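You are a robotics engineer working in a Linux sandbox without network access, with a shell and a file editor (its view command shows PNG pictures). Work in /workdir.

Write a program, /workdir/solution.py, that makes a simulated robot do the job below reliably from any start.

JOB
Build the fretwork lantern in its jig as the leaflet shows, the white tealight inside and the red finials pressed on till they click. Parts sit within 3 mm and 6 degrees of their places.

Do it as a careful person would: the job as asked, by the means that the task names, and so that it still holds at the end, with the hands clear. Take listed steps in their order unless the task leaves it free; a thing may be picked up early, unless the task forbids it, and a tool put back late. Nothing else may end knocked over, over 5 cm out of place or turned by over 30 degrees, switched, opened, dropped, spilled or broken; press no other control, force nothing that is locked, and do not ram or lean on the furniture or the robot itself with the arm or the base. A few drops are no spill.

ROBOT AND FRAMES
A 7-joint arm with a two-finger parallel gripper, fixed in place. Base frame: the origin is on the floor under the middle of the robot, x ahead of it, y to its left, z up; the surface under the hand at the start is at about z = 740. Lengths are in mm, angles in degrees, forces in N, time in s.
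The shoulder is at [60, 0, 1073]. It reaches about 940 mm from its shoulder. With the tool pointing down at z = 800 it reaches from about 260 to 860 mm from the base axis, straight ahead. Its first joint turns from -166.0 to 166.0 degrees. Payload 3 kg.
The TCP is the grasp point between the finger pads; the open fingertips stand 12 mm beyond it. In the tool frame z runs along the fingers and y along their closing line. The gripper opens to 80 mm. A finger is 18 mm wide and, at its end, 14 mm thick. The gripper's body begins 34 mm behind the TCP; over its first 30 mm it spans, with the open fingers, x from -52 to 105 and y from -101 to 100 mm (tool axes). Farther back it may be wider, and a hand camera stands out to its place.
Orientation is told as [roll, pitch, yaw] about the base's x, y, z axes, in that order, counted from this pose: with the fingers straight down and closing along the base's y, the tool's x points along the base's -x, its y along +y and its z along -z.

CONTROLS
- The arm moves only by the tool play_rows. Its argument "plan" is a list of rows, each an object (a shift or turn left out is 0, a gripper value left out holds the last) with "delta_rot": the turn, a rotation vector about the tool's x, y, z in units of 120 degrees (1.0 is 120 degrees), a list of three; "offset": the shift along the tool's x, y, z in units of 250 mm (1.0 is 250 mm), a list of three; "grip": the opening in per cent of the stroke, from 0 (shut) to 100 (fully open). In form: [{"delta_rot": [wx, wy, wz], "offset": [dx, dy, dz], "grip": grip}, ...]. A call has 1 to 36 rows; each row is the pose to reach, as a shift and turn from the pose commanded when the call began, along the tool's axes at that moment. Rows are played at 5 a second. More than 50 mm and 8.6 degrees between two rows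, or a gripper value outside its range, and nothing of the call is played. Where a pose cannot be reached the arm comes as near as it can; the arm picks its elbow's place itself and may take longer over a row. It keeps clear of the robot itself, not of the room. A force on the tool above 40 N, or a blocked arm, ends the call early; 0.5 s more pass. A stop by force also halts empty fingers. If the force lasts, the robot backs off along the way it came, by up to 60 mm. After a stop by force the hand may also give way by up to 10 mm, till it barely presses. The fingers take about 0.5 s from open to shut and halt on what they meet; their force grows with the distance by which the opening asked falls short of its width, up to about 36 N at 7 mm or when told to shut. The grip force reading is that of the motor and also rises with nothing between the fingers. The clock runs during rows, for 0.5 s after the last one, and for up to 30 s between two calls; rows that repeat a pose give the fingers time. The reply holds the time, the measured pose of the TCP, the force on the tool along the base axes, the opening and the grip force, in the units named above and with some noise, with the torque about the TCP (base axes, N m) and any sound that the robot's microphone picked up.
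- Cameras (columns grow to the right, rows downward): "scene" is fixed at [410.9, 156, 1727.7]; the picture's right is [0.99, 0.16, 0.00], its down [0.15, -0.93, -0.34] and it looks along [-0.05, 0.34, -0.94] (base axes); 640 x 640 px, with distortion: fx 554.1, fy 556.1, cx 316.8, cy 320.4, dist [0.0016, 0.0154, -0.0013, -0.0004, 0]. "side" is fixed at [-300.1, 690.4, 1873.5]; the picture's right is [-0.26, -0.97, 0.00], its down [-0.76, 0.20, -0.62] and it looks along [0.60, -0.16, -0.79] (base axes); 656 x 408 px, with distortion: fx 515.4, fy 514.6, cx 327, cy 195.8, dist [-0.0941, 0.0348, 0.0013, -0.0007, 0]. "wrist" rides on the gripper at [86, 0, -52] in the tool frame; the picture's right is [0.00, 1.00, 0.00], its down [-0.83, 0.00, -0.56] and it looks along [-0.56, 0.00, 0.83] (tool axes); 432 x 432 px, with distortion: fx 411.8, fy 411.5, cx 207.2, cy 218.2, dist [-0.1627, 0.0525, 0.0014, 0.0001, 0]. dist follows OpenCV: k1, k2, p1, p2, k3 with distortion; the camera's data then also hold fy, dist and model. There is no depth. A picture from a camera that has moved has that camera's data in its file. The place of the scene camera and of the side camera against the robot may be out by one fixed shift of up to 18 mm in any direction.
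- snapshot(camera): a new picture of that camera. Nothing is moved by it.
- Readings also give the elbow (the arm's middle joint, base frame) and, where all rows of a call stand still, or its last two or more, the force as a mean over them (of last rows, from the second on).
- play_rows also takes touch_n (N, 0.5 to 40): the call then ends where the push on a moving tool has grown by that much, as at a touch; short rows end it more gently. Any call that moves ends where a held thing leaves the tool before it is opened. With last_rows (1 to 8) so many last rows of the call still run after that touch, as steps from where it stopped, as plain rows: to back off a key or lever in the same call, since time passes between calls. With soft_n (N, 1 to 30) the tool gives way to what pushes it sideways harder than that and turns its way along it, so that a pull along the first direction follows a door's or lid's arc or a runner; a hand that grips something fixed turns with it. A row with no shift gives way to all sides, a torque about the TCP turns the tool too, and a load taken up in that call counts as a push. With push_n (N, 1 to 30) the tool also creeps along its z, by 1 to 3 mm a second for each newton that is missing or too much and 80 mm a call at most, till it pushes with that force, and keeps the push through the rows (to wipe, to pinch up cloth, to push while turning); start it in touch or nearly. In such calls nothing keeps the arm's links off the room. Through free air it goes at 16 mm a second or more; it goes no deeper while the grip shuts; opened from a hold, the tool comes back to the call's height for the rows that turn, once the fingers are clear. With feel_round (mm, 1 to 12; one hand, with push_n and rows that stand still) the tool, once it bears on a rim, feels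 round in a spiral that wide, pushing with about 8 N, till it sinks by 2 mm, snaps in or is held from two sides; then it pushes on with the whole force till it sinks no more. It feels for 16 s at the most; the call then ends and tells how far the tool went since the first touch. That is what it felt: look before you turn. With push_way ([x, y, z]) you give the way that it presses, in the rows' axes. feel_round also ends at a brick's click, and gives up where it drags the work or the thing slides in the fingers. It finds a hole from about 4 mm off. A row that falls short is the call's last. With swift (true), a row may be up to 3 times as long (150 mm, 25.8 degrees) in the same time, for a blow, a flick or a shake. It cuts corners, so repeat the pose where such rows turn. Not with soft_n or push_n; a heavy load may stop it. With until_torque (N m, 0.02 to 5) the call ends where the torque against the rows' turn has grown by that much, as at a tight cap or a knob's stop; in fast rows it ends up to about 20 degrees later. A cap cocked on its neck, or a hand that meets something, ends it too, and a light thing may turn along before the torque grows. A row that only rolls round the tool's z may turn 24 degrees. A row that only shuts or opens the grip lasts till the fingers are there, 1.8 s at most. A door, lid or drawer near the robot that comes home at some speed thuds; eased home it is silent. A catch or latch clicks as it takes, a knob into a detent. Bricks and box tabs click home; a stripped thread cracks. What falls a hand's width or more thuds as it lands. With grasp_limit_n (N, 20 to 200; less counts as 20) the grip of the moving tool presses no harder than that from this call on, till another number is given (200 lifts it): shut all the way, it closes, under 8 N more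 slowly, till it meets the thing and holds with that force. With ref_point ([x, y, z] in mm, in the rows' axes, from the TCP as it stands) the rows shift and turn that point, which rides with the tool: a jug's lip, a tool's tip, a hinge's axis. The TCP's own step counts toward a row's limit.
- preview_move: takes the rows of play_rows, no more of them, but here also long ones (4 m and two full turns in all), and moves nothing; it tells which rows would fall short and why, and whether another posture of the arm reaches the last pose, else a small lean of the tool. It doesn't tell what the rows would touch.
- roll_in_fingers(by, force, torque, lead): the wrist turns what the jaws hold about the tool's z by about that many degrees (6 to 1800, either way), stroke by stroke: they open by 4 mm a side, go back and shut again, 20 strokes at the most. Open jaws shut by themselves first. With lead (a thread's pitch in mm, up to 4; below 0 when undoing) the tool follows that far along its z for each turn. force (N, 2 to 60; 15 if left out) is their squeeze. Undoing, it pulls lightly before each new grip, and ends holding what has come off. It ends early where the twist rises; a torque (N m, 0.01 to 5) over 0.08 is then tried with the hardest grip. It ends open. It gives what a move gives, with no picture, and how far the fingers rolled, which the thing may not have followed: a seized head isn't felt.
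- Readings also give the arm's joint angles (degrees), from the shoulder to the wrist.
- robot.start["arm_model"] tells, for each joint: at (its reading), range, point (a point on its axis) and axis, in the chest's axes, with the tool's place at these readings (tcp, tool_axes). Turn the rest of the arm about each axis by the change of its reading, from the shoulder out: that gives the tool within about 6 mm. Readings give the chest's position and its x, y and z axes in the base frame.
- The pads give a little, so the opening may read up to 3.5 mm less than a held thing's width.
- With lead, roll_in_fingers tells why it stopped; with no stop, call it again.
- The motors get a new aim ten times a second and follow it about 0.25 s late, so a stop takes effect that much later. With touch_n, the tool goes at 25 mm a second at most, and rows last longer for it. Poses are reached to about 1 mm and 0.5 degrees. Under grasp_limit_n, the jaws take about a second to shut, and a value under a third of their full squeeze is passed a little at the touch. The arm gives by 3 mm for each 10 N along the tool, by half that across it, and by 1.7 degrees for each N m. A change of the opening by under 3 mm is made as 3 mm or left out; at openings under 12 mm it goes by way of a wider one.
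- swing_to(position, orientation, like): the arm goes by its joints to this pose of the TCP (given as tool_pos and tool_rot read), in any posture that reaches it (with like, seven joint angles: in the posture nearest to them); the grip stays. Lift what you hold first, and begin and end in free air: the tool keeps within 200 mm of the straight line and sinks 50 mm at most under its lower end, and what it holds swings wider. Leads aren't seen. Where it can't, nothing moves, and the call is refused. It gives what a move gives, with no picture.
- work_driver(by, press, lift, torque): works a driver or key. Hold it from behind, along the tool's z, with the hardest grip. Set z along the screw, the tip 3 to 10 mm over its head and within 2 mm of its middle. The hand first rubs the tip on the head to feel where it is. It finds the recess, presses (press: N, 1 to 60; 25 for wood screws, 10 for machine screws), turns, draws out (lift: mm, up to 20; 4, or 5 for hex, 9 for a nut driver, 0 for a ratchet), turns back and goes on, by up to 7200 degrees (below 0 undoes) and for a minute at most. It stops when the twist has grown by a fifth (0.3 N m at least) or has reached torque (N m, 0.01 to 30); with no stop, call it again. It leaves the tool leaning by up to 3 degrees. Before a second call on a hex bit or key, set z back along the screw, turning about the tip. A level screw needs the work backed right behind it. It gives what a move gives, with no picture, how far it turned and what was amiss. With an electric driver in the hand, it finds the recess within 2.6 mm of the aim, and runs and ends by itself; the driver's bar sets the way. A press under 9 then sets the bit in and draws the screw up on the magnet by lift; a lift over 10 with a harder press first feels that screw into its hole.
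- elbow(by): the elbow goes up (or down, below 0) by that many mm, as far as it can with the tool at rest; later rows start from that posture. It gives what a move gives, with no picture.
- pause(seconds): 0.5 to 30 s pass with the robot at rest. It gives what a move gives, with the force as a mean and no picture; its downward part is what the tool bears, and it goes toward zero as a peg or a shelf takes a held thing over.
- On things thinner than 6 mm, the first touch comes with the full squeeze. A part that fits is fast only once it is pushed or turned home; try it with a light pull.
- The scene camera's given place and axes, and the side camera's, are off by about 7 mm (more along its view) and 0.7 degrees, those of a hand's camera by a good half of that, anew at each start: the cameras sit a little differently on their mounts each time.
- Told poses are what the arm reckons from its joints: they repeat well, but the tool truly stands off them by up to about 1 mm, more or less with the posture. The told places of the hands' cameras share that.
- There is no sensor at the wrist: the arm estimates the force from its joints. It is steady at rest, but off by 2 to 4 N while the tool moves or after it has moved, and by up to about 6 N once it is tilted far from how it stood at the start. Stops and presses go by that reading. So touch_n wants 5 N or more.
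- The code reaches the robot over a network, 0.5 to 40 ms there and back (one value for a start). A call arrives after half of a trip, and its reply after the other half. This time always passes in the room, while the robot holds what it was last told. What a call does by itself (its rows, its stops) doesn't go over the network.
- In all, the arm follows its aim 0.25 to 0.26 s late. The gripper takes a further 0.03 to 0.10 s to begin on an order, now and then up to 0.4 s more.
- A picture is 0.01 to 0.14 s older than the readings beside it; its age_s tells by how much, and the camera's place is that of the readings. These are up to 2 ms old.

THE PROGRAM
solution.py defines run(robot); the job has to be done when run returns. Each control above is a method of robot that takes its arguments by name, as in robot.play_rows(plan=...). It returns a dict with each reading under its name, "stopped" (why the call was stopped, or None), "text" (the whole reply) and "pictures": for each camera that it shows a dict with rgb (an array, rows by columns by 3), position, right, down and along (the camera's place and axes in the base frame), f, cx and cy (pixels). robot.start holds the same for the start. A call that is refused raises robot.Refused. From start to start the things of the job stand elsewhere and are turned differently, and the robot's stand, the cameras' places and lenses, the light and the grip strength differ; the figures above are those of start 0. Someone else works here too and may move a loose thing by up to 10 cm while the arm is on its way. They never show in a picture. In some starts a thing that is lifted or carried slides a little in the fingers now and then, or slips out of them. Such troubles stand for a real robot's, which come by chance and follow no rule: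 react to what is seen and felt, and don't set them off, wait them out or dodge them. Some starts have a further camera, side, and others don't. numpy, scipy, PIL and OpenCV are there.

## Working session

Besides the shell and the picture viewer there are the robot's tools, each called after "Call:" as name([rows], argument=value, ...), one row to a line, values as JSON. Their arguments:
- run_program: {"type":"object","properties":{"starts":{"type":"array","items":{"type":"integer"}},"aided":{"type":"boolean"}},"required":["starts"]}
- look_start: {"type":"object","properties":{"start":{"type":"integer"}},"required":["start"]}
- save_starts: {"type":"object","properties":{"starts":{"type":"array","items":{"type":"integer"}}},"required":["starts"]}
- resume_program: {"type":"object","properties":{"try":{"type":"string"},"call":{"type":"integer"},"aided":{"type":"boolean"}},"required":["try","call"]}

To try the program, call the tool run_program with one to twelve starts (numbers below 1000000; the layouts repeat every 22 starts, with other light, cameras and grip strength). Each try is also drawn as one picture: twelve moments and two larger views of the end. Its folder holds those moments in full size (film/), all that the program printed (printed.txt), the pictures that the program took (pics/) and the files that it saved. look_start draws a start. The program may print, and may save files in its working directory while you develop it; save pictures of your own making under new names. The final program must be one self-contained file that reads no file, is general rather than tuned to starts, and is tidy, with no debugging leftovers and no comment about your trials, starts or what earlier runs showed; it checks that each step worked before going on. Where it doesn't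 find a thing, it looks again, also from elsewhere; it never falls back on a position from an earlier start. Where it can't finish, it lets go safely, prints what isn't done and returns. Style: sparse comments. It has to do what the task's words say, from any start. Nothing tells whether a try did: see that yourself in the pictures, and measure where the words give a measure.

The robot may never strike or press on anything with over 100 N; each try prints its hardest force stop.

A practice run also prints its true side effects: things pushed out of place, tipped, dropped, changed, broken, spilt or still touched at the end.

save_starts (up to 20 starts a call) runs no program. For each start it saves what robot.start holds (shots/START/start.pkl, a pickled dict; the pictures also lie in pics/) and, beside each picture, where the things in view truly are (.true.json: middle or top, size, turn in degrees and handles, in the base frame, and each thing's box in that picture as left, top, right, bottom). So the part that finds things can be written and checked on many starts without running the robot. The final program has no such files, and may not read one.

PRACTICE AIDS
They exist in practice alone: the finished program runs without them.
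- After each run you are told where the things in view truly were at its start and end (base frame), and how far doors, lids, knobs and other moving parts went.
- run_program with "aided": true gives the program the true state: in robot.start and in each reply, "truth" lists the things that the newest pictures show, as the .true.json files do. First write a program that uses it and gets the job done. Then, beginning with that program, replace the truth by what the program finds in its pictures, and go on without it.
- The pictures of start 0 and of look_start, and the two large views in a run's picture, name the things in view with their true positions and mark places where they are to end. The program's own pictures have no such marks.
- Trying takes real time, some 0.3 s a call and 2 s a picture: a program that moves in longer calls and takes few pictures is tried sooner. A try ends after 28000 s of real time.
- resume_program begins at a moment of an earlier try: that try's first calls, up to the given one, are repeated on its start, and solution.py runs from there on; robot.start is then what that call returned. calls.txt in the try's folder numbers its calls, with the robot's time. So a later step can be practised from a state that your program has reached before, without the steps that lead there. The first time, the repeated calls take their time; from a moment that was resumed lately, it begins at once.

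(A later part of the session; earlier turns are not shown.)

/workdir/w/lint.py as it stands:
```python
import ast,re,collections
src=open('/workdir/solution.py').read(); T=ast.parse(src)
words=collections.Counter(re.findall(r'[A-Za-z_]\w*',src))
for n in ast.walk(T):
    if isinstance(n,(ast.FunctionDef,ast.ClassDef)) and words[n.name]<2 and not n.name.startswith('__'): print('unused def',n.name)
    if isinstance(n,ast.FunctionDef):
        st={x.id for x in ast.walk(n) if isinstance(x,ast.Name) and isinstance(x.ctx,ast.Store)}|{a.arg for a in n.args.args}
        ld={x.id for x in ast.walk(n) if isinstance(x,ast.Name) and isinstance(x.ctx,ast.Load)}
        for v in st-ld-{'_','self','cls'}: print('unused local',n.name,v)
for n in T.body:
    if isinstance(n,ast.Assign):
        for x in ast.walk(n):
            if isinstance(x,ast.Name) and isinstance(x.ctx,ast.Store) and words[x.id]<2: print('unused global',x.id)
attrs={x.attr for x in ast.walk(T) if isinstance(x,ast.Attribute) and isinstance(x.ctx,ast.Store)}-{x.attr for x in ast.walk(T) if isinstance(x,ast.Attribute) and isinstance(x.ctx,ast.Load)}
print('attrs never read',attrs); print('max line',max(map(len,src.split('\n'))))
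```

View /workdir/w/m1.png

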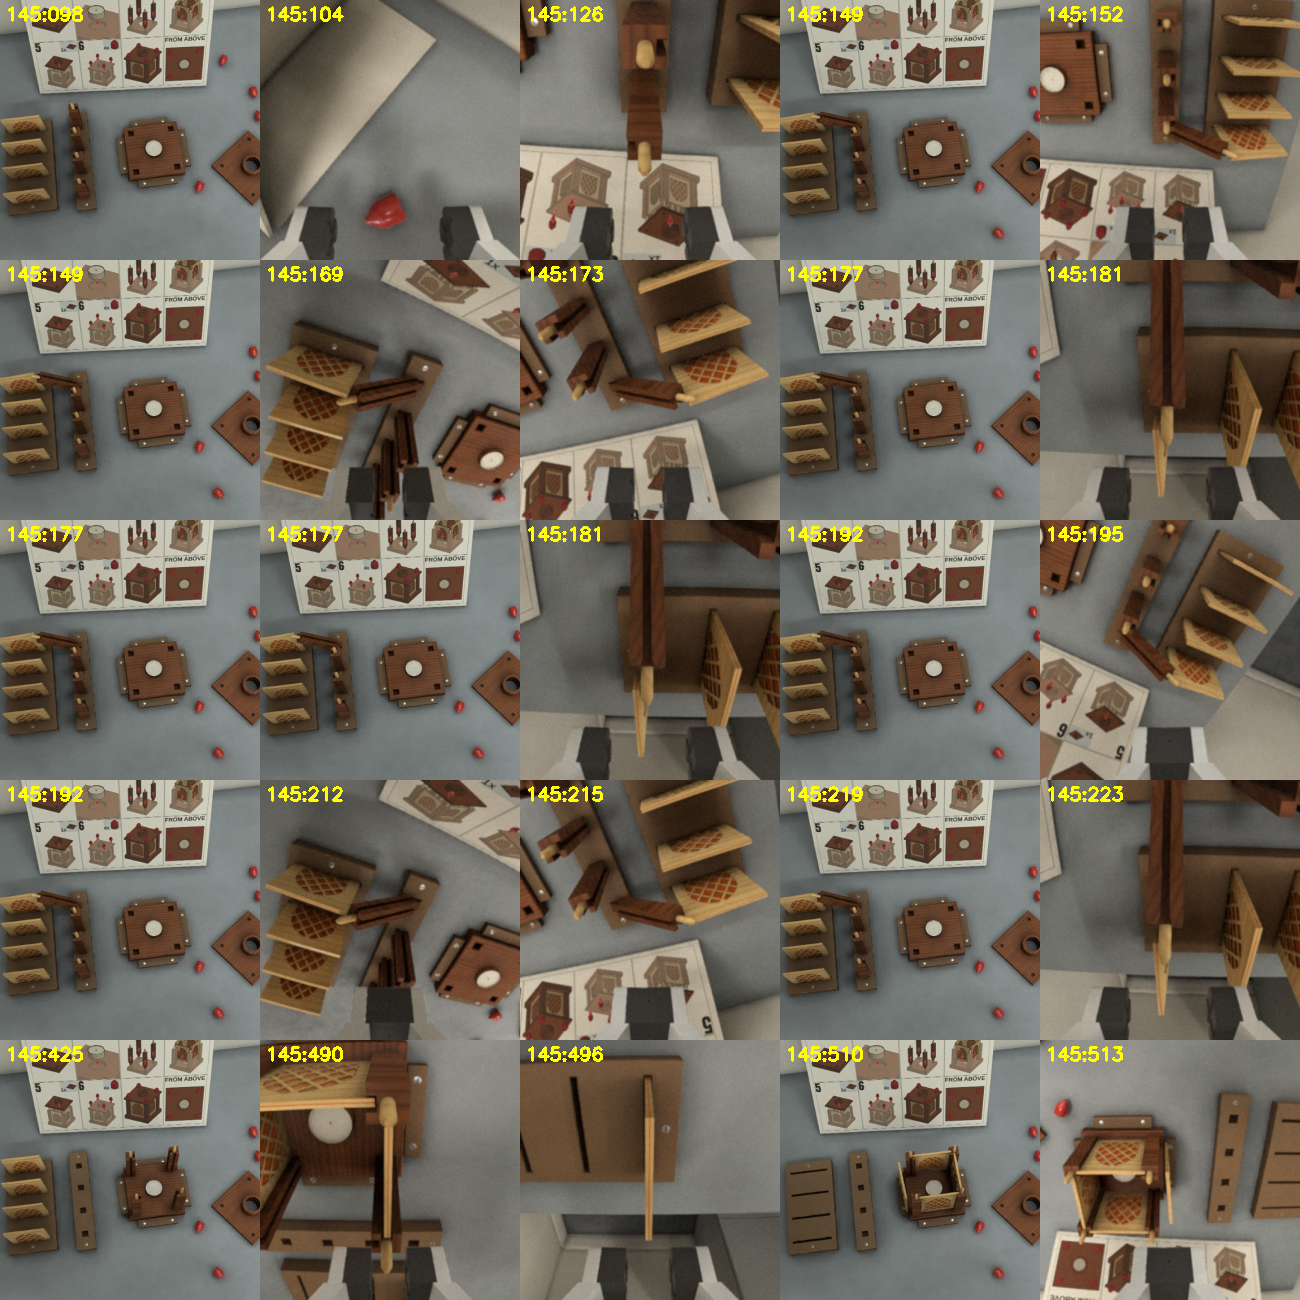

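```bash
cd /workdir && grep -h -B1 " grip " runs/*/notes.txt | grep ">>" | cut -c1-140 | sort | cut -c10- | uniq -c | head; echo grips: $(grep -h " grip " runs/*/notes.txt | wc -l); grep -h ">>" runs/*/notes.txt | cut -c14-75 | sed 's/[0-9]\+/N/g' | sort | uniq -c | sort -rn | head; ./mk final && cp solution.py final_v7.py && python3 w/lint.py && diff final_v6.py final_v7.py
```

```text
      1  >> None {'mean force': [-0.65, -0.28, 0.13], "joints allow a turn about the tool's z of": [170.0, -190.0]} z 760.7 F [-0.6 -0.3  0
      1  >> None {'mean force': [1.39, 0.01, -0.06], "joints allow a turn about the tool's z of": [310.0, -60.0]} z 855.7 F [ 1.5  0.4 -0.2
      1  >> None {'mean force': [0.62, -0.96, 0.41], "joints allow a turn about the tool's z of": [130.0, -250.0]} z 855.7 F [ 0.7 -1.1  0.
      1  >> None {'mean force': [0.01, 1.08, 0.9], "joints allow a turn about the tool's z of": [220.0, -170.0]} z 855.6 F [0.  1.2 0.9] w 
      1  >> None {'mean force': [0.06, -0.47, 1.25], "joints allow a turn about the tool's z of": [130.0, -270.0]} z 855.7 F [ 0.  -0.4  1.
      1  >> None {'mean force': [-1.36, -0.92, 1.37], "joints allow a turn about the tool's z of": [200.0, -160.0]} z 837.9 F [-1.4 -1.1  1
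      1  >> None {'mean force': [-0.52, -0.77, -0.2], "joints allow a turn about the tool's z of": [200.0, -170.0]} z 837.6 F [-0.5 -0.7 -0
      1  >> None {'mean force': [0.45, -0.48, 1.08], "joints allow a turn about the tool's z of": [210.0, -180.0]} z 838.0 F [ 0.6 -0.3  0.
      1  >> None {'mean force': [0.87, -1.46, 1.03], "joints allow a turn about the tool's z of": [210.0, -180.0]} z 837.8 F [ 1.1 -1.4  1.
      1  >> None {'mean force': [0.84, -0.18, 0.74], "joints allow a turn about the tool's z of": [90.0, -280.0]} z 766.6 F [0.6 0.  3.8] w
grips: 1703
    304 None {"joints allow a turn about the tool's z of": [N.N, -N
    221 stopped in row N: the force on the tool changed by as much as
     22 stopped in row N: the held thing left the tool; the commanded 
     17 None {'stops so far': 'N, the hardest at N N'} None z N.N F
     12 None {'mean force': [N.N, -N.N, N.N], "joints allow a turn 
     11 None {'mean force': [-N.N, -N.N, N.N], "joints allow a turn
      9 the held thing left the tool; the commanded pose is now the me
      9 None {'mean force': [N.N, N.N, N.N], "joints allow a turn a
      7 stopped in row N: the force on the tool passed its limit at N
      6 None {} thud z N.N F [-N.N  N.N  N.N] w N.N
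1703 solution.py
unused def run
unused local __radd__ zero
attrs never read set()
max line 151
397c397
< FINGER_END = 9.5
---
> FINGER_END, GENTLE, FIRM = 9.5, 20, 200
416d415
<         self.force = np.array(reply["contact_force"], float)
467c466
<     def grip(self, opening, limit=200):
---
>     def grip(self, opening, limit=FIRM):
1221,1222c1220,1222
<         width = arm.grip(0, 20 if part.shape is TEALIGHT else 200)
<         if not -(7 if part.shape is FINIAL else 3.5) < width - grasp.width < 3:
---
>         for limit in {TEALIGHT: [GENTLE], POST: [GENTLE, FIRM]}.get(part.shape, [FIRM]):
>             width = arm.grip(0, limit)
>         if arm.stopped or not -(7 if part.shape is FINIAL else 3.5) < width - grasp.width < 3:
```

Call:
run_program(starts=[147,148,149,152,153,154,155,156,157,159,160,161])

```text
start 147: the program ran to its end; ended at 648 s after 449 calls; force stops 0; side effects: none; picture: runs/049_start147/film.png
truly, at the start (base frame, mm): white tealight middle [682.0, -180.0, 748.0], turned 43.0 degrees; lantern roof middle [483.0, -147.0, 755.0], turned 171.0 degrees; grooved post middle [581.0, 160.0, 815.0], turned -90.0 degrees; fretwork panel middle [581.0, 280.0, 794.0], turned -90.0 degrees; grooved post middle [637.0, 160.0, 815.0], turned 0.0 degrees; fretwork panel middle [637.0, 280.0, 794.0], turned -90.0 degrees; grooved post middle [693.0, 160.0, 815.0], turned 0.0 degrees; fretwork panel middle [693.0, 280.0, 794.0], turned -90.0 degrees; grooved post middle [749.0, 160.0, 815.0], turned -90.0 degrees; fretwork panel middle [749.0, 280.0, 794.0], turned -90.0 degrees; red finial middle [810.0, 221.0, 750.0], turned -119.0 degrees; red finial middle [803.0, -189.0, 750.0], turned 99.0 degrees; red finial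 middle [649.0, -318.0, 750.0], turned 28.0 degrees; red finial middle [577.0, -252.0, 750.0], turned -111.0 degrees; lantern base middle [665.0, -10.0, 751.0], turned -90.0 degrees
truly, at the end (base frame, mm): white tealight middle [665.0, -10.0, 763.0], turned 55.0 degrees; lantern roof middle [665.0, -11.0, 877.0], turned -180.0 degrees; grooved post middle [617.0, 38.0, 814.0], turned -89.0 degrees; fretwork panel middle [665.0, 38.0, 812.0], turned 180.0 degrees; grooved post middle [713.0, 38.0, 814.0], turned 180.0 degrees; fretwork panel middle [617.0, -10.0, 812.0], turned -90.0 degrees; grooved post middle [617.0, -58.0, 814.0], turned 0.0 degrees; fretwork panel middle [713.0, -10.0, 812.0], turned -90.0 degrees; grooved post middle [713.0, -58.0, 814.0], turned 90.0 degrees; fretwork panel middle [665.0, -58.0, 812.0], turned -180.0 degrees; red finial middle [617.0, 38.0, 885.0], turned 123.0 degrees; red finial middle [713.0, 38.0, 885.0], turned 120.0 degrees; red finial middle [713.0, -58.0, 885.0], turned -93.0 degrees; red finial middle [617.0, -58.0, 885.0], turned -93.0 degrees

start 148: the program ran to its end; ended at 674 s after 463 calls; force stops 0; side effects: none; picture: runs/049_start148/film.png
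truly, at the start (base frame, mm): white tealight middle [536.0, 8.0, 748.0], turned 157.0 degrees; lantern roof middle [573.0, -121.0, 755.0], turned 22.0 degrees; grooved post middle [581.0, 260.0, 815.0], turned -90.0 degrees; fretwork panel middle [581.0, 380.0, 794.0], turned -90.0 degrees; grooved post middle [637.0, 260.0, 815.0], turned 0.0 degrees; fretwork panel middle [637.0, 380.0, 794.0], turned -90.0 degrees; grooved post middle [693.0, 260.0, 815.0], turned 0.0 degrees; fretwork panel middle [693.0, 380.0, 794.0], turned -90.0 degrees; grooved post middle [749.0, 260.0, 815.0], turned -90.0 degrees; fretwork panel middle [749.0, 380.0, 794.0], turned -90.0 degrees; red finial middle [777.0, -240.0, 750.0], turned 73.0 degrees; red finial middle [802.0, 80.0, 750.0], turned 168.0 degrees; red finial middle [692.0, -38.0, 750.0], turned 135.0 degrees; red finial middle [739.0, -37.0, 750.0], turned 123.0 degrees; lantern base middle [665.0, 90.0, 751.0], turned -90.0 degrees
truly, at the end (base frame, mm): white tealight middle [665.0, 90.0, 763.0], turned 165.0 degrees; lantern roof middle [665.0, 90.0, 877.0], turned 0.0 degrees; grooved post middle [617.0, 138.0, 815.0], turned -90.0 degrees; fretwork panel middle [666.0, 138.0, 812.0], turned 180.0 degrees; grooved post middle [713.0, 138.0, 814.0], turned -180.0 degrees; fretwork panel middle [617.0, 90.0, 812.0], turned -90.0 degrees; grooved post middle [617.0, 42.0, 814.0], turned 0.0 degrees; fretwork panel middle [713.0, 90.0, 812.0], turned -90.0 degrees; grooved post middle [713.0, 42.0, 814.0], turned 90.0 degrees; fretwork panel middle [665.0, 42.0, 812.0], turned -180.0 degrees; red finial middle [713.0, 42.0, 885.0], turned -58.0 degrees; red finial middle [617.0, 42.0, 885.0], turned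 -165.0 degrees; red finial middle [713.0, 138.0, 885.0], turned 120.0 degrees; red finial middle [617.0, 138.0, 885.0], turned 103.0 degrees

start 149: the program ran to its end; ended at 705 s after 481 calls; force stops 0; side effects: none; picture: runs/049_start149/film.png
truly, at the start (base frame, mm): white tealight middle [631.0, -303.0, 748.0], turned -126.0 degrees; lantern roof middle [473.0, -32.0, 755.0], turned -163.0 degrees; grooved post middle [581.0, 210.0, 815.0], turned -90.0 degrees; fretwork panel middle [581.0, 330.0, 794.0], turned -90.0 degrees; grooved post middle [637.0, 210.0, 815.0], turned 0.0 degrees; fretwork panel middle [637.0, 330.0, 794.0], turned -90.0 degrees; grooved post middle [693.0, 210.0, 815.0], turned 0.0 degrees; fretwork panel middle [693.0, 330.0, 794.0], turned -90.0 degrees; grooved post middle [749.0, 210.0, 815.0], turned -90.0 degrees; fretwork panel middle [749.0, 330.0, 794.0], turned -90.0 degrees; red finial middle [653.0, -123.0, 750.0], turned 36.0 degrees; red finial middle [794.0, -12.0, 750.0], turned 38.0 degrees; red finial middle [789.0, -163.0, 750.0], turned 76.0 degrees; red finial middle [877.0, -279.0, 750.0], turned -34.0 degrees; lantern base middle [665.0, 40.0, 751.0], turned -90.0 degrees
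truly, at the end (base frame, mm): white tealight middle [665.0, 40.0, 763.0], turned -108.0 degrees; lantern roof middle [665.0, 40.0, 877.0], turned -180.0 degrees; grooved post middle [617.0, 88.0, 814.0], turned -90.0 degrees; fretwork panel middle [666.0, 88.0, 812.0], turned 180.0 degrees; grooved post middle [714.0, 88.0, 814.0], turned 179.0 degrees; fretwork panel middle [617.0, 39.0, 812.0], turned -90.0 degrees; grooved post middle [617.0, -8.0, 814.0], turned 0.0 degrees; fretwork panel middle [713.0, 40.0, 812.0], turned -90.0 degrees; grooved post middle [713.0, -8.0, 814.0], turned 91.0 degrees; fretwork panel middle [666.0, -8.0, 812.0], turned 180.0 degrees; red finial middle [714.0, 88.0, 885.0], turned 122.0 degrees; red finial middle [617.0, -8.0, 885.0], turned -41.0 degrees; red finial middle [617.0, 88.0, 885.0], turned 136.0 degrees; red finial middle [713.0, -8.0, 885.0], turned -109.0 degrees

start 152: the program ran to its end; ended at 799 s after 513 calls; force stops 0; side effects: none; picture: runs/049_start152/film.png
truly, at the start (base frame, mm): white tealight middle [858.0, 358.0, 748.0], turned 159.0 degrees; lantern roof middle [601.0, 216.0, 755.0], turned -148.0 degrees; grooved post middle [368.0, 524.0, 815.0], turned -45.0 degrees; fretwork panel middle [284.0, 609.0, 794.0], turned -45.0 degrees; grooved post middle [408.0, 564.0, 815.0], turned 45.0 degrees; fretwork panel middle [323.0, 648.0, 794.0], turned -45.0 degrees; grooved post middle [448.0, 603.0, 815.0], turned 45.0 degrees; fretwork panel middle [363.0, 688.0, 794.0], turned -45.0 degrees; grooved post middle [487.0, 643.0, 815.0], turned -45.0 degrees; fretwork panel middle [402.0, 728.0, 794.0], turned -45.0 degrees; red finial middle [412.0, 343.0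, 750.0], turned 51.0 degrees; red finial middle [688.0, 469.0, 750.0], turned 145.0 degrees; red finial middle [673.0, 367.0, 750.0], turned -58.0 degrees; red finial middle [485.0, 353.0, 750.0], turned 32.0 degrees
truly, at the end (base frame, mm): white tealight middle [548.0, 464.0, 763.0], turned -66.0 degrees; lantern roof middle [548.0, 463.0, 877.0], turned -135.0 degrees; grooved post middle [480.0, 463.0, 815.0], turned -44.0 degrees; fretwork panel middle [514.0, 498.0, 812.0], turned -135.0 degrees; grooved post middle [548.0, 531.0, 814.0], turned -136.0 degrees; fretwork panel middle [514.0, 429.0, 812.0], turned -45.0 degrees; grooved post middle [548.0, 395.0, 814.0], turned 45.0 degrees; fretwork panel middle [581.0, 497.0, 812.0], turned -45.0 degrees; grooved post middle [616.0, 463.0, 815.0], turned 135.0 degrees; fretwork panel middle [582.0, 430.0, 812.0], turned -135.0 degrees; red finial middle [548.0, 395.0, 885.0], turned -77.0 degrees; red finial middle [480.0, 464.0, 885.0], turned 148.0 degrees; red finial middle [616.0, 463.0, 885.0], turned 164.0 degrees; red finial middle [548.0, 531.0, 885.0], turned 117.0 degrees

start 153: the program ran to its end; ended at 661 s after 447 calls; force stops 0; side effects: none; picture: runs/049_start153/film.png
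truly, at the start (base frame, mm): white tealight middle [284.0, -530.0, 748.0], turned 150.0 degrees; lantern roof middle [332.0, -683.0, 755.0], turned -124.0 degrees; grooved post middle [489.0, -333.0, 815.0], turned -135.0 degrees; fretwork panel middle [573.0, -248.0, 794.0], turned -135.0 degrees; grooved post middle [528.0, -373.0, 815.0], turned -45.0 degrees; fretwork panel middle [613.0, -288.0, 794.0], turned -135.0 degrees; grooved post middle [568.0, -412.0, 815.0], turned -45.0 degrees; fretwork panel middle [653.0, -328.0, 794.0], turned -135.0 degrees; grooved post middle [607.0, -452.0, 815.0], turned -135.0 degrees; fretwork panel middle [692.0, -367.0, 794.0], turned -135.0 degrees; red finial middle [133.0, -769.0, 750.0], turned 18.0 degrees; red finial middle [222.0, -638.0, 750.0], turned 12.0 degrees; red finial middle [182.0, -524.0, 750.0], turned 138.0 degrees; red finial middle [250.0, -811.0, 750.0], turned 56.0 degrees; long pine arm middle [109.0, -845.0, 751.0], turned -45.0 degrees
truly, at the end (base frame, mm): white tealight middle [428.0, -513.0, 763.0], turned 169.0 degrees; lantern roof middle [428.0, -513.0, 877.0], turned -135.0 degrees; grooved post middle [429.0, -445.0, 815.0], turned -135.0 degrees; fretwork panel middle [463.0, -479.0, 812.0], turned 135.0 degrees; grooved post middle [496.0, -513.0, 814.0], turned 134.0 degrees; fretwork panel middle [395.0, -478.0, 812.0], turned -135.0 degrees; grooved post middle [360.0, -513.0, 814.0], turned -45.0 degrees; fretwork panel middle [461.0, -547.0, 812.0], turned -135.0 degrees; grooved post middle [428.0, -581.0, 815.0], turned 45.0 degrees; fretwork panel middle [394.0, -547.0, 812.0], turned 134.0 degrees; red finial middle [429.0, -445.0, 885.0], turned -104.0 degrees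; red finial middle [496.0, -513.0, 885.0], turned 77.0 degrees; red finial middle [360.0, -513.0, 885.0], turned 147.0 degrees; red finial middle [428.0, -581.0, 885.0], turned -139.0 degrees

start 154: the program ran to its end; ended at 711 s after 486 calls; force stops 0; side effects: none; picture: runs/049_start154/film.png
truly, at the start (base frame, mm): white tealight middle [694.0, 299.0, 748.0], turned 72.0 degrees; lantern roof middle [386.0, 349.0, 755.0], turned -155.0 degrees; grooved post middle [298.0, 595.0, 815.0], turned -45.0 degrees; fretwork panel middle [213.0, 680.0, 794.0], turned -45.0 degrees; grooved post middle [337.0, 634.0, 815.0], turned 45.0 degrees; fretwork panel middle [252.0, 719.0, 794.0], turned -45.0 degrees; grooved post middle [377.0, 674.0, 815.0], turned 45.0 degrees; fretwork panel middle [292.0, 759.0, 794.0], turned -45.0 degrees; grooved post middle [416.0, 713.0, 815.0], turned -45.0 degrees; fretwork panel middle [332.0, 798.0, 794.0], turned -45.0 degrees; red finial middle [506.0, 663.0, 750.0], turned -91.0 degrees; red finial middle [727.0, 419.0, 750.0], turned -39.0 degrees; red finial middle [694.0, 491.0, 750.0], turned 142.0 degrees; red finial middle [746.0, 456.0, 750.0], turned 116.0 degrees; lantern base middle [477.0, 534.0, 751.0], turned -45.0 degrees
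truly, at the end (base frame, mm): white tealight middle [478.0, 533.0, 763.0], turned 106.0 degrees; lantern roof middle [477.0, 534.0, 877.0], turned -135.0 degrees; grooved post middle [410.0, 534.0, 814.0], turned -44.0 degrees; fretwork panel middle [444.0, 568.0, 812.0], turned -135.0 degrees; grooved post middle [478.0, 602.0, 814.0], turned -135.0 degrees; fretwork panel middle [443.0, 500.0, 812.0], turned -45.0 degrees; grooved post middle [478.0, 466.0, 814.0], turned 45.0 degrees; fretwork panel middle [511.0, 568.0, 812.0], turned -45.0 degrees; grooved post middle [546.0, 534.0, 814.0], turned 135.0 degrees; fretwork panel middle [512.0, 500.0, 812.0], turned 45.0 degrees; red finial middle [478.0, 466.0, 885.0], turned -55.0 degrees; red finial middle [478.0, 602.0, 885.0], turned -164.0 degrees; red finial middle [546.0, 534.0, 885.0], turned -63.0 degrees; red finial middle [410.0, 534.0, 885.0], turned 163.0 degrees

start 155: the program ran to its end; ended at 625 s after 436 calls; force stops 0; side effects: none; picture: runs/049_start155/film.png
truly, at the start (base frame, mm): white tealight middle [808.0, -306.0, 748.0], turned 159.0 degrees; lantern roof middle [690.0, -169.0, 755.0], turned -110.0 degrees; grooved post middle [581.0, 210.0, 815.0], turned -90.0 degrees; fretwork panel middle [581.0, 330.0, 794.0], turned -90.0 degrees; grooved post middle [637.0, 210.0, 815.0], turned 0.0 degrees; fretwork panel middle [637.0, 330.0, 794.0], turned -90.0 degrees; grooved post middle [693.0, 210.0, 815.0], turned 0.0 degrees; fretwork panel middle [693.0, 330.0, 794.0], turned -90.0 degrees; grooved post middle [749.0, 210.0, 815.0], turned -90.0 degrees; fretwork panel middle [749.0, 330.0, 794.0], turned -90.0 degrees; red finial middle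 [524.0, 137.0, 750.0], turned -105.0 degrees; red finial middle [475.0, 81.0, 750.0], turned 159.0 degrees; red finial middle [442.0, -27.0, 750.0], turned 1.0 degrees; red finial middle [527.0, -159.0, 750.0], turned 42.0 degrees; lantern base middle [665.0, 40.0, 751.0], turned -90.0 degrees
truly, at the end (base frame, mm): white tealight middle [665.0, 40.0, 763.0], turned -178.0 degrees; lantern roof middle [665.0, 40.0, 877.0], turned -90.0 degrees; grooved post middle [617.0, 88.0, 815.0], turned -90.0 degrees; fretwork panel middle [665.0, 88.0, 812.0], turned 180.0 degrees; grooved post middle [713.0, 88.0, 814.0], turned -180.0 degrees; fretwork panel middle [617.0, 40.0, 812.0], turned -90.0 degrees; grooved post middle [617.0, -8.0, 814.0], turned 0.0 degrees; fretwork panel middle [713.0, 40.0, 812.0], turned -90.0 degrees; grooved post middle [713.0, -8.0, 815.0], turned 90.0 degrees; fretwork panel middle [665.0, -8.0, 812.0], turned 180.0 degrees; red finial middle [617.0, 88.0, 885.0], turned 137.0 degrees; red finial middle [617.0, -8.0, 885.0], turned -133.0 degrees; red finial middle [713.0, -8.0, 885.0], turned -88.0 degrees; red finial middle [713.0, 88.0, 885.0], turned 85.0 degrees

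start 156: the program ran to its end; ended at 676 s after 443 calls; force stops 0; side effects: none; picture: runs/049_start156/film.png
truly, at the start (base frame, mm): white tealight middle [711.0, -270.0, 748.0], turned 115.0 degrees; lantern roof middle [517.0, -303.0, 755.0], turned 109.0 degrees; grooved post middle [581.0, 60.0, 815.0], turned -90.0 degrees; fretwork panel middle [581.0, 180.0, 794.0], turned -90.0 degrees; grooved post middle [637.0, 60.0, 815.0], turned 0.0 degrees; fretwork panel middle [637.0, 180.0, 794.0], turned -90.0 degrees; grooved post middle [693.0, 60.0, 815.0], turned 0.0 degrees; fretwork panel middle [693.0, 180.0, 794.0], turned -90.0 degrees; grooved post middle [749.0, 60.0, 815.0], turned -90.0 degrees; fretwork panel middle [749.0, 180.0, 794.0], turned -90.0 degrees; red finial middle [558.0, -35.0, 750.0], turned -146.0 degrees; red finial middle [760.0, -366.0, 750.0], turned 37.0 degrees; red finial middle [569.0, -442.0, 750.0], turned 141.0 degrees; red finial middle [744.0, -429.0, 750.0], turned -165.0 degrees
truly, at the end (base frame, mm): white tealight middle [665.0, -111.0, 763.0], turned 140.0 degrees; lantern roof middle [665.0, -110.0, 877.0], turned 90.0 degrees; grooved post middle [617.0, -62.0, 815.0], turned -90.0 degrees; fretwork panel middle [666.0, -63.0, 812.0], turned 180.0 degrees; grooved post middle [713.0, -63.0, 814.0], turned -180.0 degrees; fretwork panel middle [616.0, -110.0, 812.0], turned -90.0 degrees; grooved post middle [617.0, -158.0, 814.0], turned 0.0 degrees; fretwork panel middle [713.0, -111.0, 812.0], turned -90.0 degrees; grooved post middle [713.0, -159.0, 815.0], turned 90.0 degrees; fretwork panel middle [665.0, -158.0, 812.0], turned 180.0 degrees; red finial middle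 [617.0, -158.0, 885.0], turned -148.0 degrees; red finial middle [617.0, -63.0, 885.0], turned 88.0 degrees; red finial middle [713.0, -63.0, 885.0], turned 104.0 degrees; red finial middle [713.0, -159.0, 885.0], turned -87.0 degrees

start 157: the program ran to its end; ended at 3276 s after 1930 calls; force stops 0; side effects: none; picture: runs/049_start157/film.png
truly, at the start (base frame, mm): white tealight middle [867.0, -153.0, 748.0], turned -66.0 degrees; lantern roof middle [678.0, -156.0, 755.0], turned -176.0 degrees; grooved post middle [581.0, 260.0, 815.0], turned -90.0 degrees; fretwork panel middle [581.0, 380.0, 794.0], turned -90.0 degrees; grooved post middle [637.0, 260.0, 815.0], turned 0.0 degrees; fretwork panel middle [637.0, 380.0, 794.0], turned -90.0 degrees; grooved post middle [693.0, 260.0, 815.0], turned 0.0 degrees; fretwork panel middle [693.0, 380.0, 794.0], turned -90.0 degrees; grooved post middle [749.0, 260.0, 815.0], turned -90.0 degrees; fretwork panel middle [749.0, 380.0, 794.0], turned -90.0 degrees; red finial middle [787.0, -228.0, 750.0], turned 71.0 degrees; red finial middle [522.0, 11.0, 750.0], turned -43.0 degrees; red finial middle [837.0, -256.0, 750.0], turned -172.0 degrees; red finial middle [645.0, -11.0, 750.0], turned -148.0 degrees
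truly, at the end (base frame, mm): white tealight middle [664.0, 90.0, 763.0], turned -47.0 degrees; lantern roof middle [665.0, 90.0, 877.0], turned -180.0 degrees; grooved post middle [713.0, 42.0, 814.0], turned 90.0 degrees; fretwork panel middle [665.0, 139.0, 812.0], turned 180.0 degrees; grooved post middle [617.0, 138.0, 814.0], turned -90.0 degrees; fretwork panel middle [616.0, 91.0, 812.0], turned -90.0 degrees; grooved post middle [617.0, 42.0, 814.0], turned 0.0 degrees; fretwork panel middle [713.0, 90.0, 812.0], turned -90.0 degrees; grooved post middle [713.0, 138.0, 814.0], turned 180.0 degrees; fretwork panel middle [665.0, 42.0, 812.0], turned 180.0 degrees; red finial middle [713.0, 42.0, 885.0], turned -89.0 degrees; red finial middle [617.0, 138.0, 885.0], turned 140.0 degrees; red finial middle [713.0, 138.0, 885.0], turned 118.0 degrees; red finial middle [617.0, 42.0, 885.0], turned -150.0 degrees

start 159: the program ran to its end; ended at 706 s after 477 calls; force stops 0; side effects: none; picture: runs/049_start159/film.png
truly, at the start (base frame, mm): white tealight middle [699.0, -334.0, 748.0], turned -98.0 degrees; lantern roof middle [512.0, 23.0, 755.0], turned 29.0 degrees; grooved post middle [631.0, 160.0, 815.0], turned -90.0 degrees; fretwork panel middle [631.0, 280.0, 794.0], turned -90.0 degrees; grooved post middle [687.0, 160.0, 815.0], turned 0.0 degrees; fretwork panel middle [687.0, 280.0, 794.0], turned -90.0 degrees; grooved post middle [743.0, 160.0, 815.0], turned 0.0 degrees; fretwork panel middle [743.0, 280.0, 794.0], turned -90.0 degrees; grooved post middle [799.0, 160.0, 815.0], turned -90.0 degrees; fretwork panel middle [799.0, 280.0, 794.0], turned -90.0 degrees; red finial middle [804.0, -240.0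, 750.0], turned 24.0 degrees; red finial middle [822.0, 103.0, 750.0], turned 177.0 degrees; red finial middle [690.0, -110.0, 750.0], turned -10.0 degrees; red finial middle [889.0, -278.0, 750.0], turned -57.0 degrees; lantern base middle [715.0, -10.0, 751.0], turned -90.0 degrees
truly, at the end (base frame, mm): white tealight middle [716.0, -10.0, 763.0], turned -82.0 degrees; lantern roof middle [716.0, -9.0, 877.0], turned 0.0 degrees; grooved post middle [668.0, 38.0, 815.0], turned -90.0 degrees; fretwork panel middle [716.0, 38.0, 812.0], turned 180.0 degrees; grooved post middle [764.0, 38.0, 814.0], turned 180.0 degrees; fretwork panel middle [667.0, -9.0, 812.0], turned -90.0 degrees; grooved post middle [668.0, -58.0, 814.0], turned 1.0 degrees; fretwork panel middle [764.0, -10.0, 812.0], turned -90.0 degrees; grooved post middle [764.0, -58.0, 815.0], turned 90.0 degrees; fretwork panel middle [716.0, -58.0, 812.0], turned 180.0 degrees; red finial middle [668.0, 38.0, 885.0], turned 101.0 degrees; red finial middle [668.0, -58.0, 885.0], turned -104.0 degrees; red finial middle [764.0, -58.0, 885.0], turned -74.0 degrees; red finial middle [764.0, 38.0, 885.0], turned 88.0 degrees

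start 160: the program ran to its end; ended at 4364 s after 2595 calls; force stops 0; side effects: none; picture: runs/049_start160/film.png
truly, at the start (base frame, mm): white tealight middle [888.0, -290.0, 748.0], turned -87.0 degrees; lantern roof middle [535.0, -259.0, 755.0], turned -57.0 degrees; grooved post middle [581.0, 210.0, 815.0], turned -90.0 degrees; fretwork panel middle [581.0, 330.0, 794.0], turned -90.0 degrees; grooved post middle [637.0, 210.0, 815.0], turned 0.0 degrees; fretwork panel middle [637.0, 330.0, 794.0], turned -90.0 degrees; grooved post middle [693.0, 210.0, 815.0], turned 0.0 degrees; fretwork panel middle [693.0, 330.0, 794.0], turned -90.0 degrees; grooved post middle [749.0, 210.0, 815.0], turned -90.0 degrees; fretwork panel middle [749.0, 330.0, 794.0], turned -90.0 degrees; red finial middle [763.0, -104.0, 750.0], turned -139.0 degrees; red finial middle [658.0, -95.0, 750.0], turned -161.0 degrees; red finial middle [721.0, -277.0, 750.0], turned 145.0 degrees; red finial middle [606.0, -75.0, 750.0], turned 91.0 degrees; lantern base middle [665.0, 40.0, 751.0], turned -90.0 degrees
truly, at the end (base frame, mm): white tealight middle [665.0, 39.0, 763.0], turned 55.0 degrees; lantern roof middle [535.0, -259.0, 755.0], turned -57.0 degrees; grooved post middle [617.0, -8.0, 814.0], turned 0.0 degrees; fretwork panel middle [658.0, 126.0, 758.0], turned -145.0 degrees; grooved post middle [713.0, 88.0, 814.0], turned 180.0 degrees; fretwork panel middle [617.0, 40.0, 812.0], turned -90.0 degrees; grooved post middle [713.0, -8.0, 814.0], turned 90.0 degrees; fretwork panel middle [713.0, 40.0, 812.0], turned -90.0 degrees; grooved post middle [617.0, 87.0, 814.0], turned -90.0 degrees; fretwork panel middle [665.0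, -8.0, 812.0], turned 180.0 degrees; red finial middle [763.0, -104.0, 750.0], turned -139.0 degrees; red finial middle [658.0, -95.0, 750.0], turned -161.0 degrees; red finial middle [721.0, -277.0, 750.0], turned 145.0 degrees; red finial middle [606.0, -75.0, 750.0], turned 91.0 degrees
Stopped: no panel can be taken. Not built in: panel, roof, finial, finial, finial, finial.

start 161: the program ran to its end; ended at 664 s after 470 calls; force stops 0; side effects: none; picture: runs/049_start161/film.png
truly, at the start (base frame, mm): white tealight middle [702.0, -378.0, 748.0], turned 68.0 degrees; lantern roof middle [430.0, -162.0, 755.0], turned 3.0 degrees; grooved post middle [581.0, 110.0, 815.0], turned -90.0 degrees; fretwork panel middle [581.0, 230.0, 794.0], turned -90.0 degrees; grooved post middle [637.0, 110.0, 815.0], turned 0.0 degrees; fretwork panel middle [637.0, 230.0, 794.0], turned -90.0 degrees; grooved post middle [693.0, 110.0, 815.0], turned 0.0 degrees; fretwork panel middle [693.0, 230.0, 794.0], turned -90.0 degrees; grooved post middle [749.0, 110.0, 815.0], turned -90.0 degrees; fretwork panel middle [749.0, 230.0, 794.0], turned -90.0 degrees; red finial middle [655.0, -224.0, 750.0], turned 65.0 degrees; red finial middle [790.0, 52.0, 750.0], turned 34.0 degrees; red finial middle [539.0, -426.0, 750.0], turned 59.0 degrees; red finial middle [773.0, -141.0, 750.0], turned -12.0 degrees
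truly, at the end (base frame, mm): white tealight middle [665.0, -60.0, 763.0], turned 100.0 degrees; lantern roof middle [665.0, -60.0, 877.0], turned 0.0 degrees; grooved post middle [617.0, -12.0, 815.0], turned -90.0 degrees; fretwork panel middle [666.0, -12.0, 812.0], turned -180.0 degrees; grooved post middle [713.0, -12.0, 814.0], turned 180.0 degrees; fretwork panel middle [617.0, -60.0, 812.0], turned -90.0 degrees; grooved post middle [617.0, -108.0, 814.0], turned 1.0 degrees; fretwork panel middle [713.0, -60.0, 812.0], turned -90.0 degrees; grooved post middle [713.0, -108.0, 815.0], turned 90.0 degrees; fretwork panel middle [665.0, -108.0, 812.0], turned -180.0 degrees; red finial middle [617.0, -12.0, 885.0], turned 33.0 degrees; red finial middle [617.0, -108.0, 885.0], turned -119.0 degrees; red finial middle [713.0, -12.0, 885.0], turned 102.0 degrees; red finial middle [713.0, -108.0, 885.0], turned -104.0 degrees
```

```bash
cd /workdir; for d in runs/049_*; do echo "$d $(ls $d/pics/*_scene.png | xargs -n1 basename | cut -d_ -f1 | tr '\n' ' ')"; done; cat > w/t23.py <<'EOF'
import cv2,glob,sys,numpy as np
run=sys.argv[1]; fs=sorted(glob.glob(f'/workdir/runs/{run}/pics/*_scene.png'),key=lambda f:int(f.split('/')[-1].split('_')[0]))[int(sys.argv[2]):int(sys.argv[3])]
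x,y,w=map(int,sys.argv[4].split(',')); size=int(sys.argv[5]); k=int(sys.argv[6]); ims=[]
for f in fs:
    im=cv2.resize(cv2.imread(f)[y:y+w,x:x+w],(size,size),interpolation=cv2.INTER_AREA); cv2.putText(im,f.split('/')[-1].split('_')[0],(5,20),0,0.6,(0,255,255),2); ims.append(im)
ims+=[np.zeros_like(ims[0])]*(-len(ims)%k)
cv2.imwrite('/workdir/w/m.png',np.vstack([np.hstack(ims[i:i+k]) for i in range(0,len(ims),k)]))
EOF
```

```text
runs/049_start147 000 006 070 102 204 299 326 
runs/049_start148 000 004 068 098 218 315 341 
runs/049_start149 000 004 068 098 237 329 342 345 368 
runs/049_start152 000 006 070 102 145 242 336 362 382 385 
runs/049_start153 000 006 070 100 196 293 318 395 
runs/049_start154 000 004 065 097 218 322 345 
runs/049_start155 000 004 068 103 204 306 332 
runs/049_start156 000 006 075 107 205 319 344 
runs/049_start157 000 004 068 099 1112 1234 1360 1458 1629 1721 1814 1848 188 230 355 482 606 645 769 898 
runs/049_start159 000 004 068 102 256 355 379 
runs/049_start160 000 004 068 089 1028 1108 1188 1272 1353 1434 1512 162 1848 1925 1949 2014 2286 2352 2378 2404 2430 2456 2482 2508 2534 2560 2586 260 2612 2638 347 478 559 596 676 761 799 910 992 
runs/049_start161 000 006 070 100 238 342 369 
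```

View /workdir/runs/049_start160/film.png

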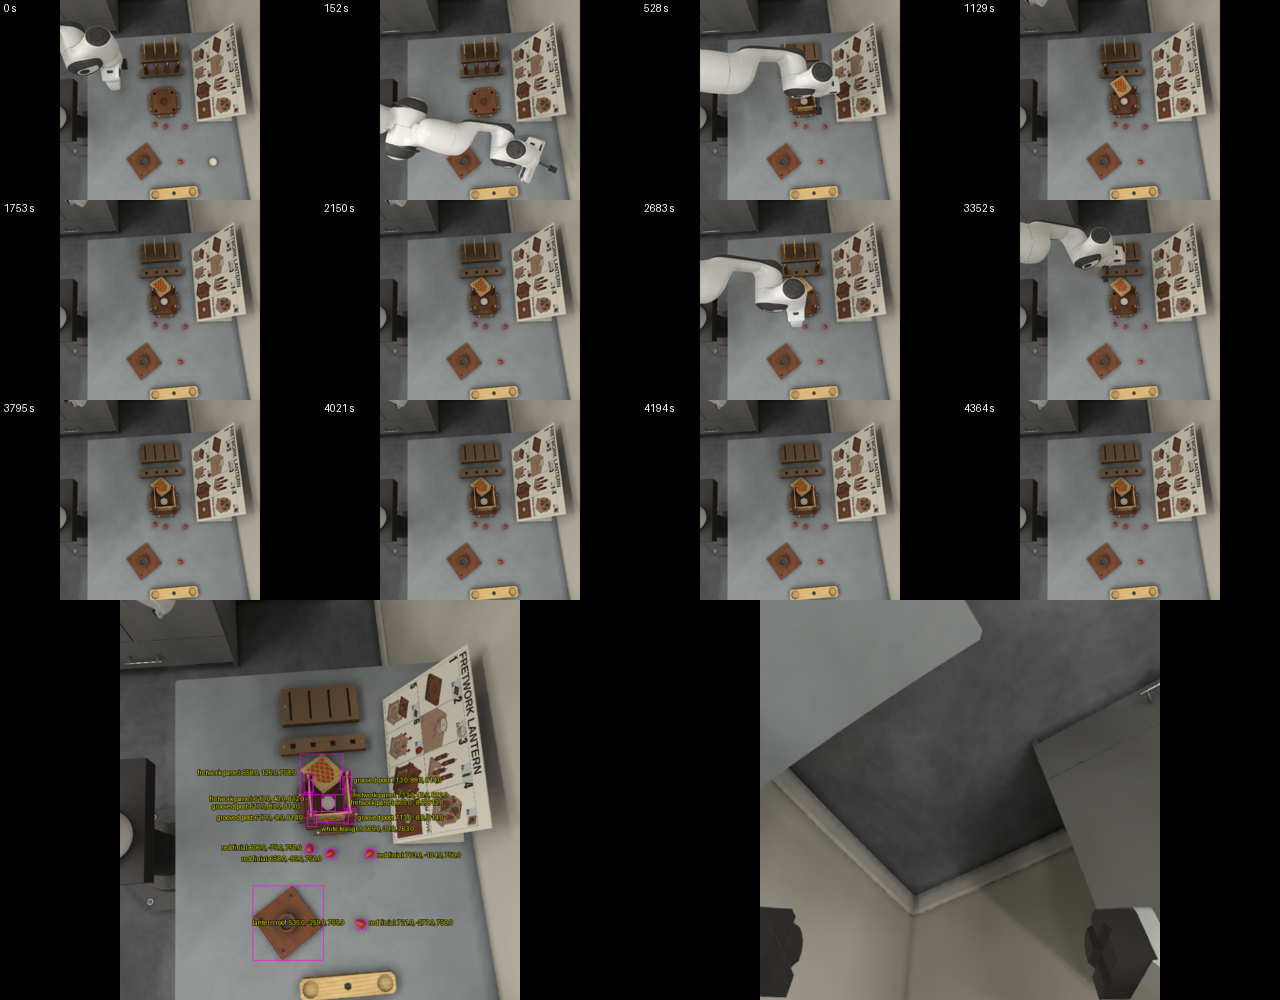

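```bash
cd /workdir && python3 w/t23.py 049_start160 5 26 230,110,220 200 7 && cp w/m.png w/m1.png && python3 -c "
import cv2; im=cv2.imread('/workdir/runs/049_start157/pics/004_scene.png'); cv2.imwrite('/workdir/w/m2.png',cv2.resize(im,(400,400)))"
```

```text
(no output)
```

View /workdir/w/m1.png

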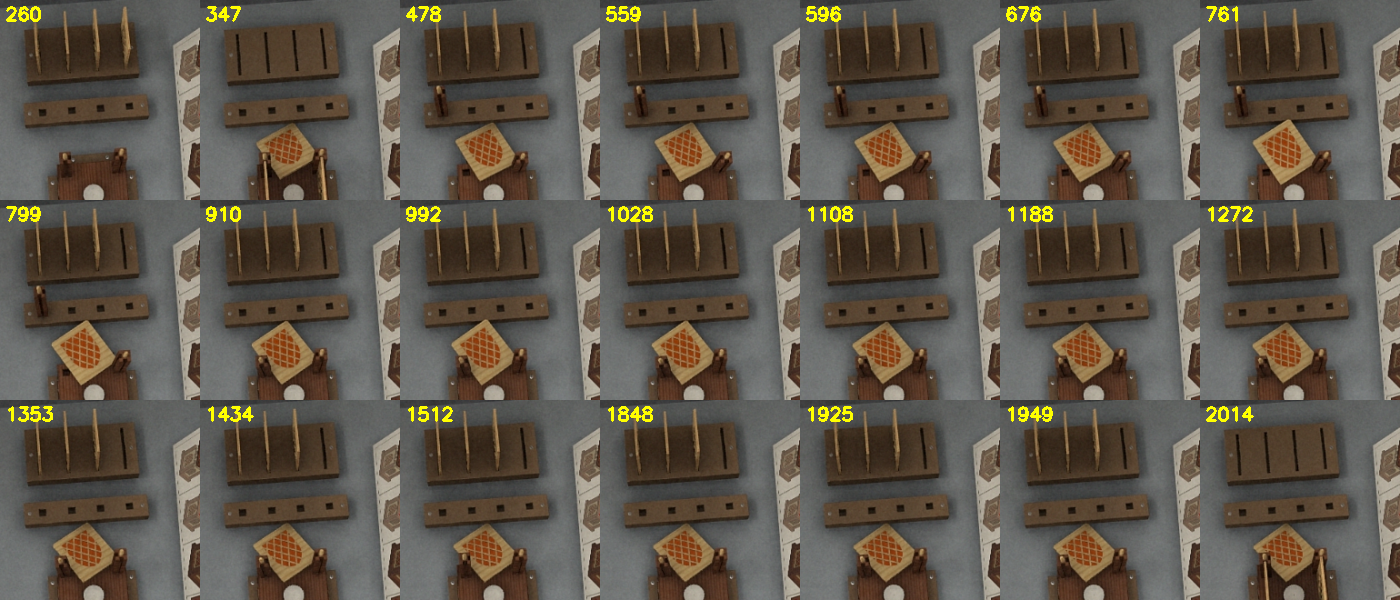

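```bash
cd /workdir && python3 w/t23.py 049_start157 4 20 0,120,400 230 6
```

```text
(no output)
```

View /workdir/w/m.png

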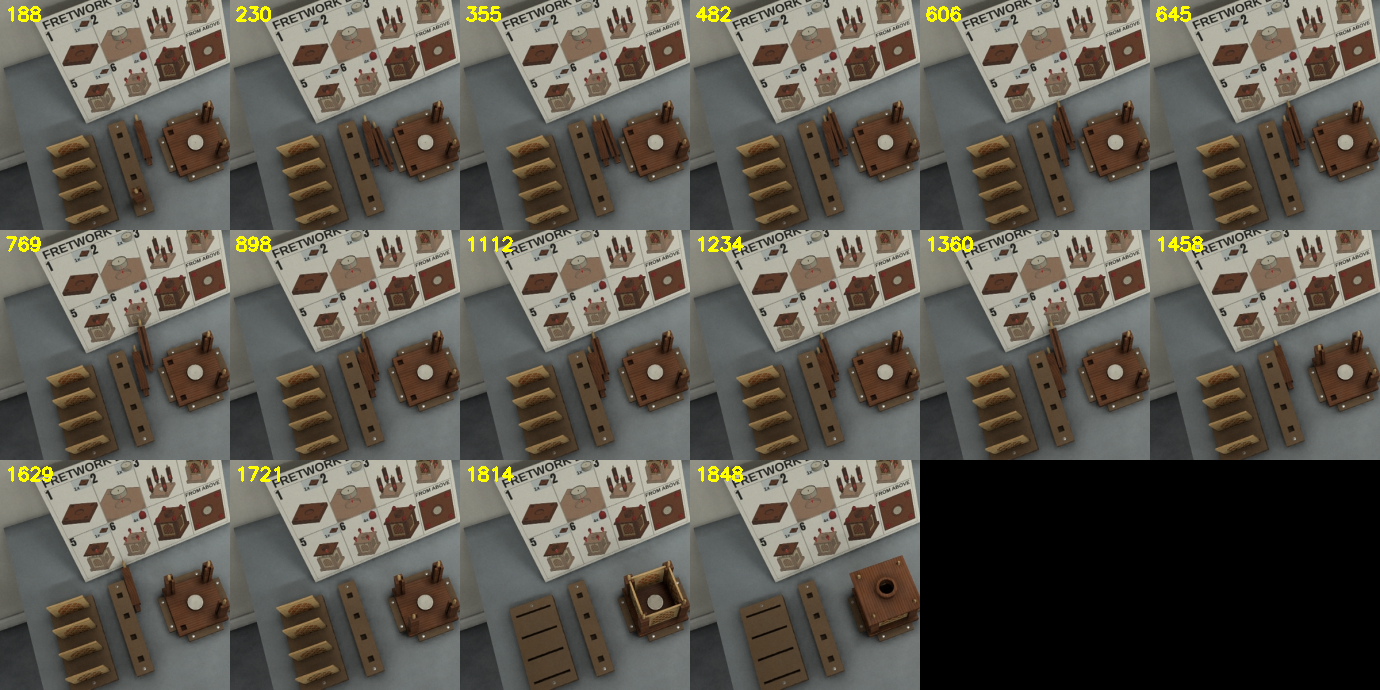

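```bash
cd /workdir && ls dev w | tr '\n' ' '; echo; cat dev/drop.py dev/e9.py dev/p4.py; cat > w/t24.py <<'EOF'
import glob,re,sys
d=f'/workdir/runs/{sys.argv[1]}'
S=[int(l.split()[0]) for l in open(d+'/calls.txt') if 'snapshot' in l]
P=sorted((int(f.split('/')[-1].split('_')[0]),'scene' in f) for f in glob.glob(d+'/pics/*.png')); P=[p for p in P if p[0]]
print(len(S),len(P),[(p[0],s) for p,s in zip(P,S) if p[1]][:16])
EOF
python3 w/t24.py 049_start160; python3 w/t24.py 049_start157
```

```text
dev: debug.py drop.py e1.py e2.py e3.py e4.py e5.py e6.py e7.py e8.py e9.py f1.py f2.py lib0.py p1.py p2.py p3.py p4.py res.py t1.py t2.py t3.py t4.py t5.py  w: a.png all.txt b.png ba.py ba2.py cache cam.py conf.py d1.npy d1.txt d2.txt dry.py durs.py ed.py env.py far.py fing.py geo.py geo2.py h3.py h4.py hard.py hold.py hold2.py hold3.py hunt.py hunt2.py kin.py lay.py lint.py log.pkl m.png m0.png m1.png m2.png m3.png marg.py mc.py mc0.txt mc1.txt mc2.txt meas.py mkres.py mont.py ov.py pm.py rep.py show.py sites.py slides.py slips.py strays.py sub.py sum.sh t.py t1.py t10.py t11.py t12.py t13.py t14.py t15.py t16.py t17.py t18.py t19.py t2.py t20.py t21.py t22.py t23.py t3.py t4.py t5.py t6.py t7.py t8.py t9.py white.py why.py 
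RNG = [None]
def drop_in_transit(b, goal, like, u):
    arm = b.arm; (first, last), postures = b.route(goal, like)
    P = [arm.pose.toward(first, t) for t in np.linspace(0, 1, 7)[1:]]
    q = np.linspace(postures[1], postures[-2], max(14, int(np.abs(postures[1] - postures[-2]).max() / 7)))
    P += [Pose(p, R) for p, R in zip(*arm.chain.forward(q)[:2])][1:] + [last.toward(goal, t) for t in np.linspace(0, 1, 4)[1:]] + [goal] * 2
    k = int(u * (len(P) - 2)); P = P[:k + 2]; w = arm.width
    Q, prev = [], arm.aim
    for p in P:
        d, a = prev.gap(p); n = int(max(d / 45, a / 8)) + 1
        Q += [prev.toward(p, (i + 1) / n) for i in range(n)]; prev = p
    P = Q; k = len(P) - 2
    while len(P) > 30:
        arm.play(P[:20]); P = P[20:]; k -= 20
    back = arm.aim.inv()
    rows = [{"offset": (d.p / 250).tolist(), "delta_rot": (turn_of(d.R) / 120).tolist()} for d in (back @ p for p in P)]
    for r in rows[k:]: r['grip'] = (w + 8) / 0.8
    arm.read(arm.robot.play_rows(plan=rows)); arm.aim = arm.pose
    say('DROP', b.held.shape.name, round(u, 2), 'at', b.bench.site.inv()(arm.pose.p))
    arm.grip(0)
import sys
_travel = Mover.travel
DROPPLAN = {}
def travel(self, goal, like=None, detour=True):
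    if self.held and DROPPLAN.get(self.held.shape) and not self.held.astray and like is not None and sys._getframe(2).f_code.co_name == 'build_in' and sys._getframe(1).f_code.co_name == 'put_in':
        u = DROPPLAN[self.held.shape].pop(0)
        if u is not None:
            drop_in_transit(self, goal, like, u)
            raise Mishap('dropped (dev)')
    return _travel(self, goal, like, detour)
Mover.travel = travel
def _run(robot):
    b = Builder(robot); rng = np.random.default_rng(int(abs(robot.start['tool_pos'][0] * 10) + abs(robot.start['tool_pos'][1] * 1000)))
    U = lambda: rng.uniform(0.02, 0.98)
    DROPPLAN.update(DROPS(rng, U))
    say({k.name: v for k, v in DROPPLAN.items()})
    try:
        b.persist(b.begin)
        for _ in range(40):
            if b.progress < (0, 0, 1, 5, 9, 10, 14)[UPTO]: b.persist(b.advance)
    except Trouble as e:
        say('TROUBLE', b.progress, e); print('TROUBLE', b.progress, e)
    b.let_go(); b.stand_aside()
UPTO = 4
def DROPS(rng, U):
    V = lambda: rng.uniform(0.05, 0.45)
    return {POST: [None] * rng.integers(4) + [V()], PANEL: [None] * rng.integers(4) + [V()]}
391 391 [(4, 4), (68, 57), (89, 74), (162, 136), (260, 226), (347, 308), (478, 433), (559, 511), (596, 547), (676, 625), (761, 708), (799, 745), (910, 854), (992, 935), (1028, 971), (1108, 1050)]
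252 252 [(4, 4), (68, 57), (99, 83), (188, 160), (230, 197), (355, 314), (482, 435), (606, 555), (645, 593), (769, 714), (898, 840), (1112, 1050), (1234, 1170), (1360, 1294), (1458, 1391), (1629, 1560)]
```

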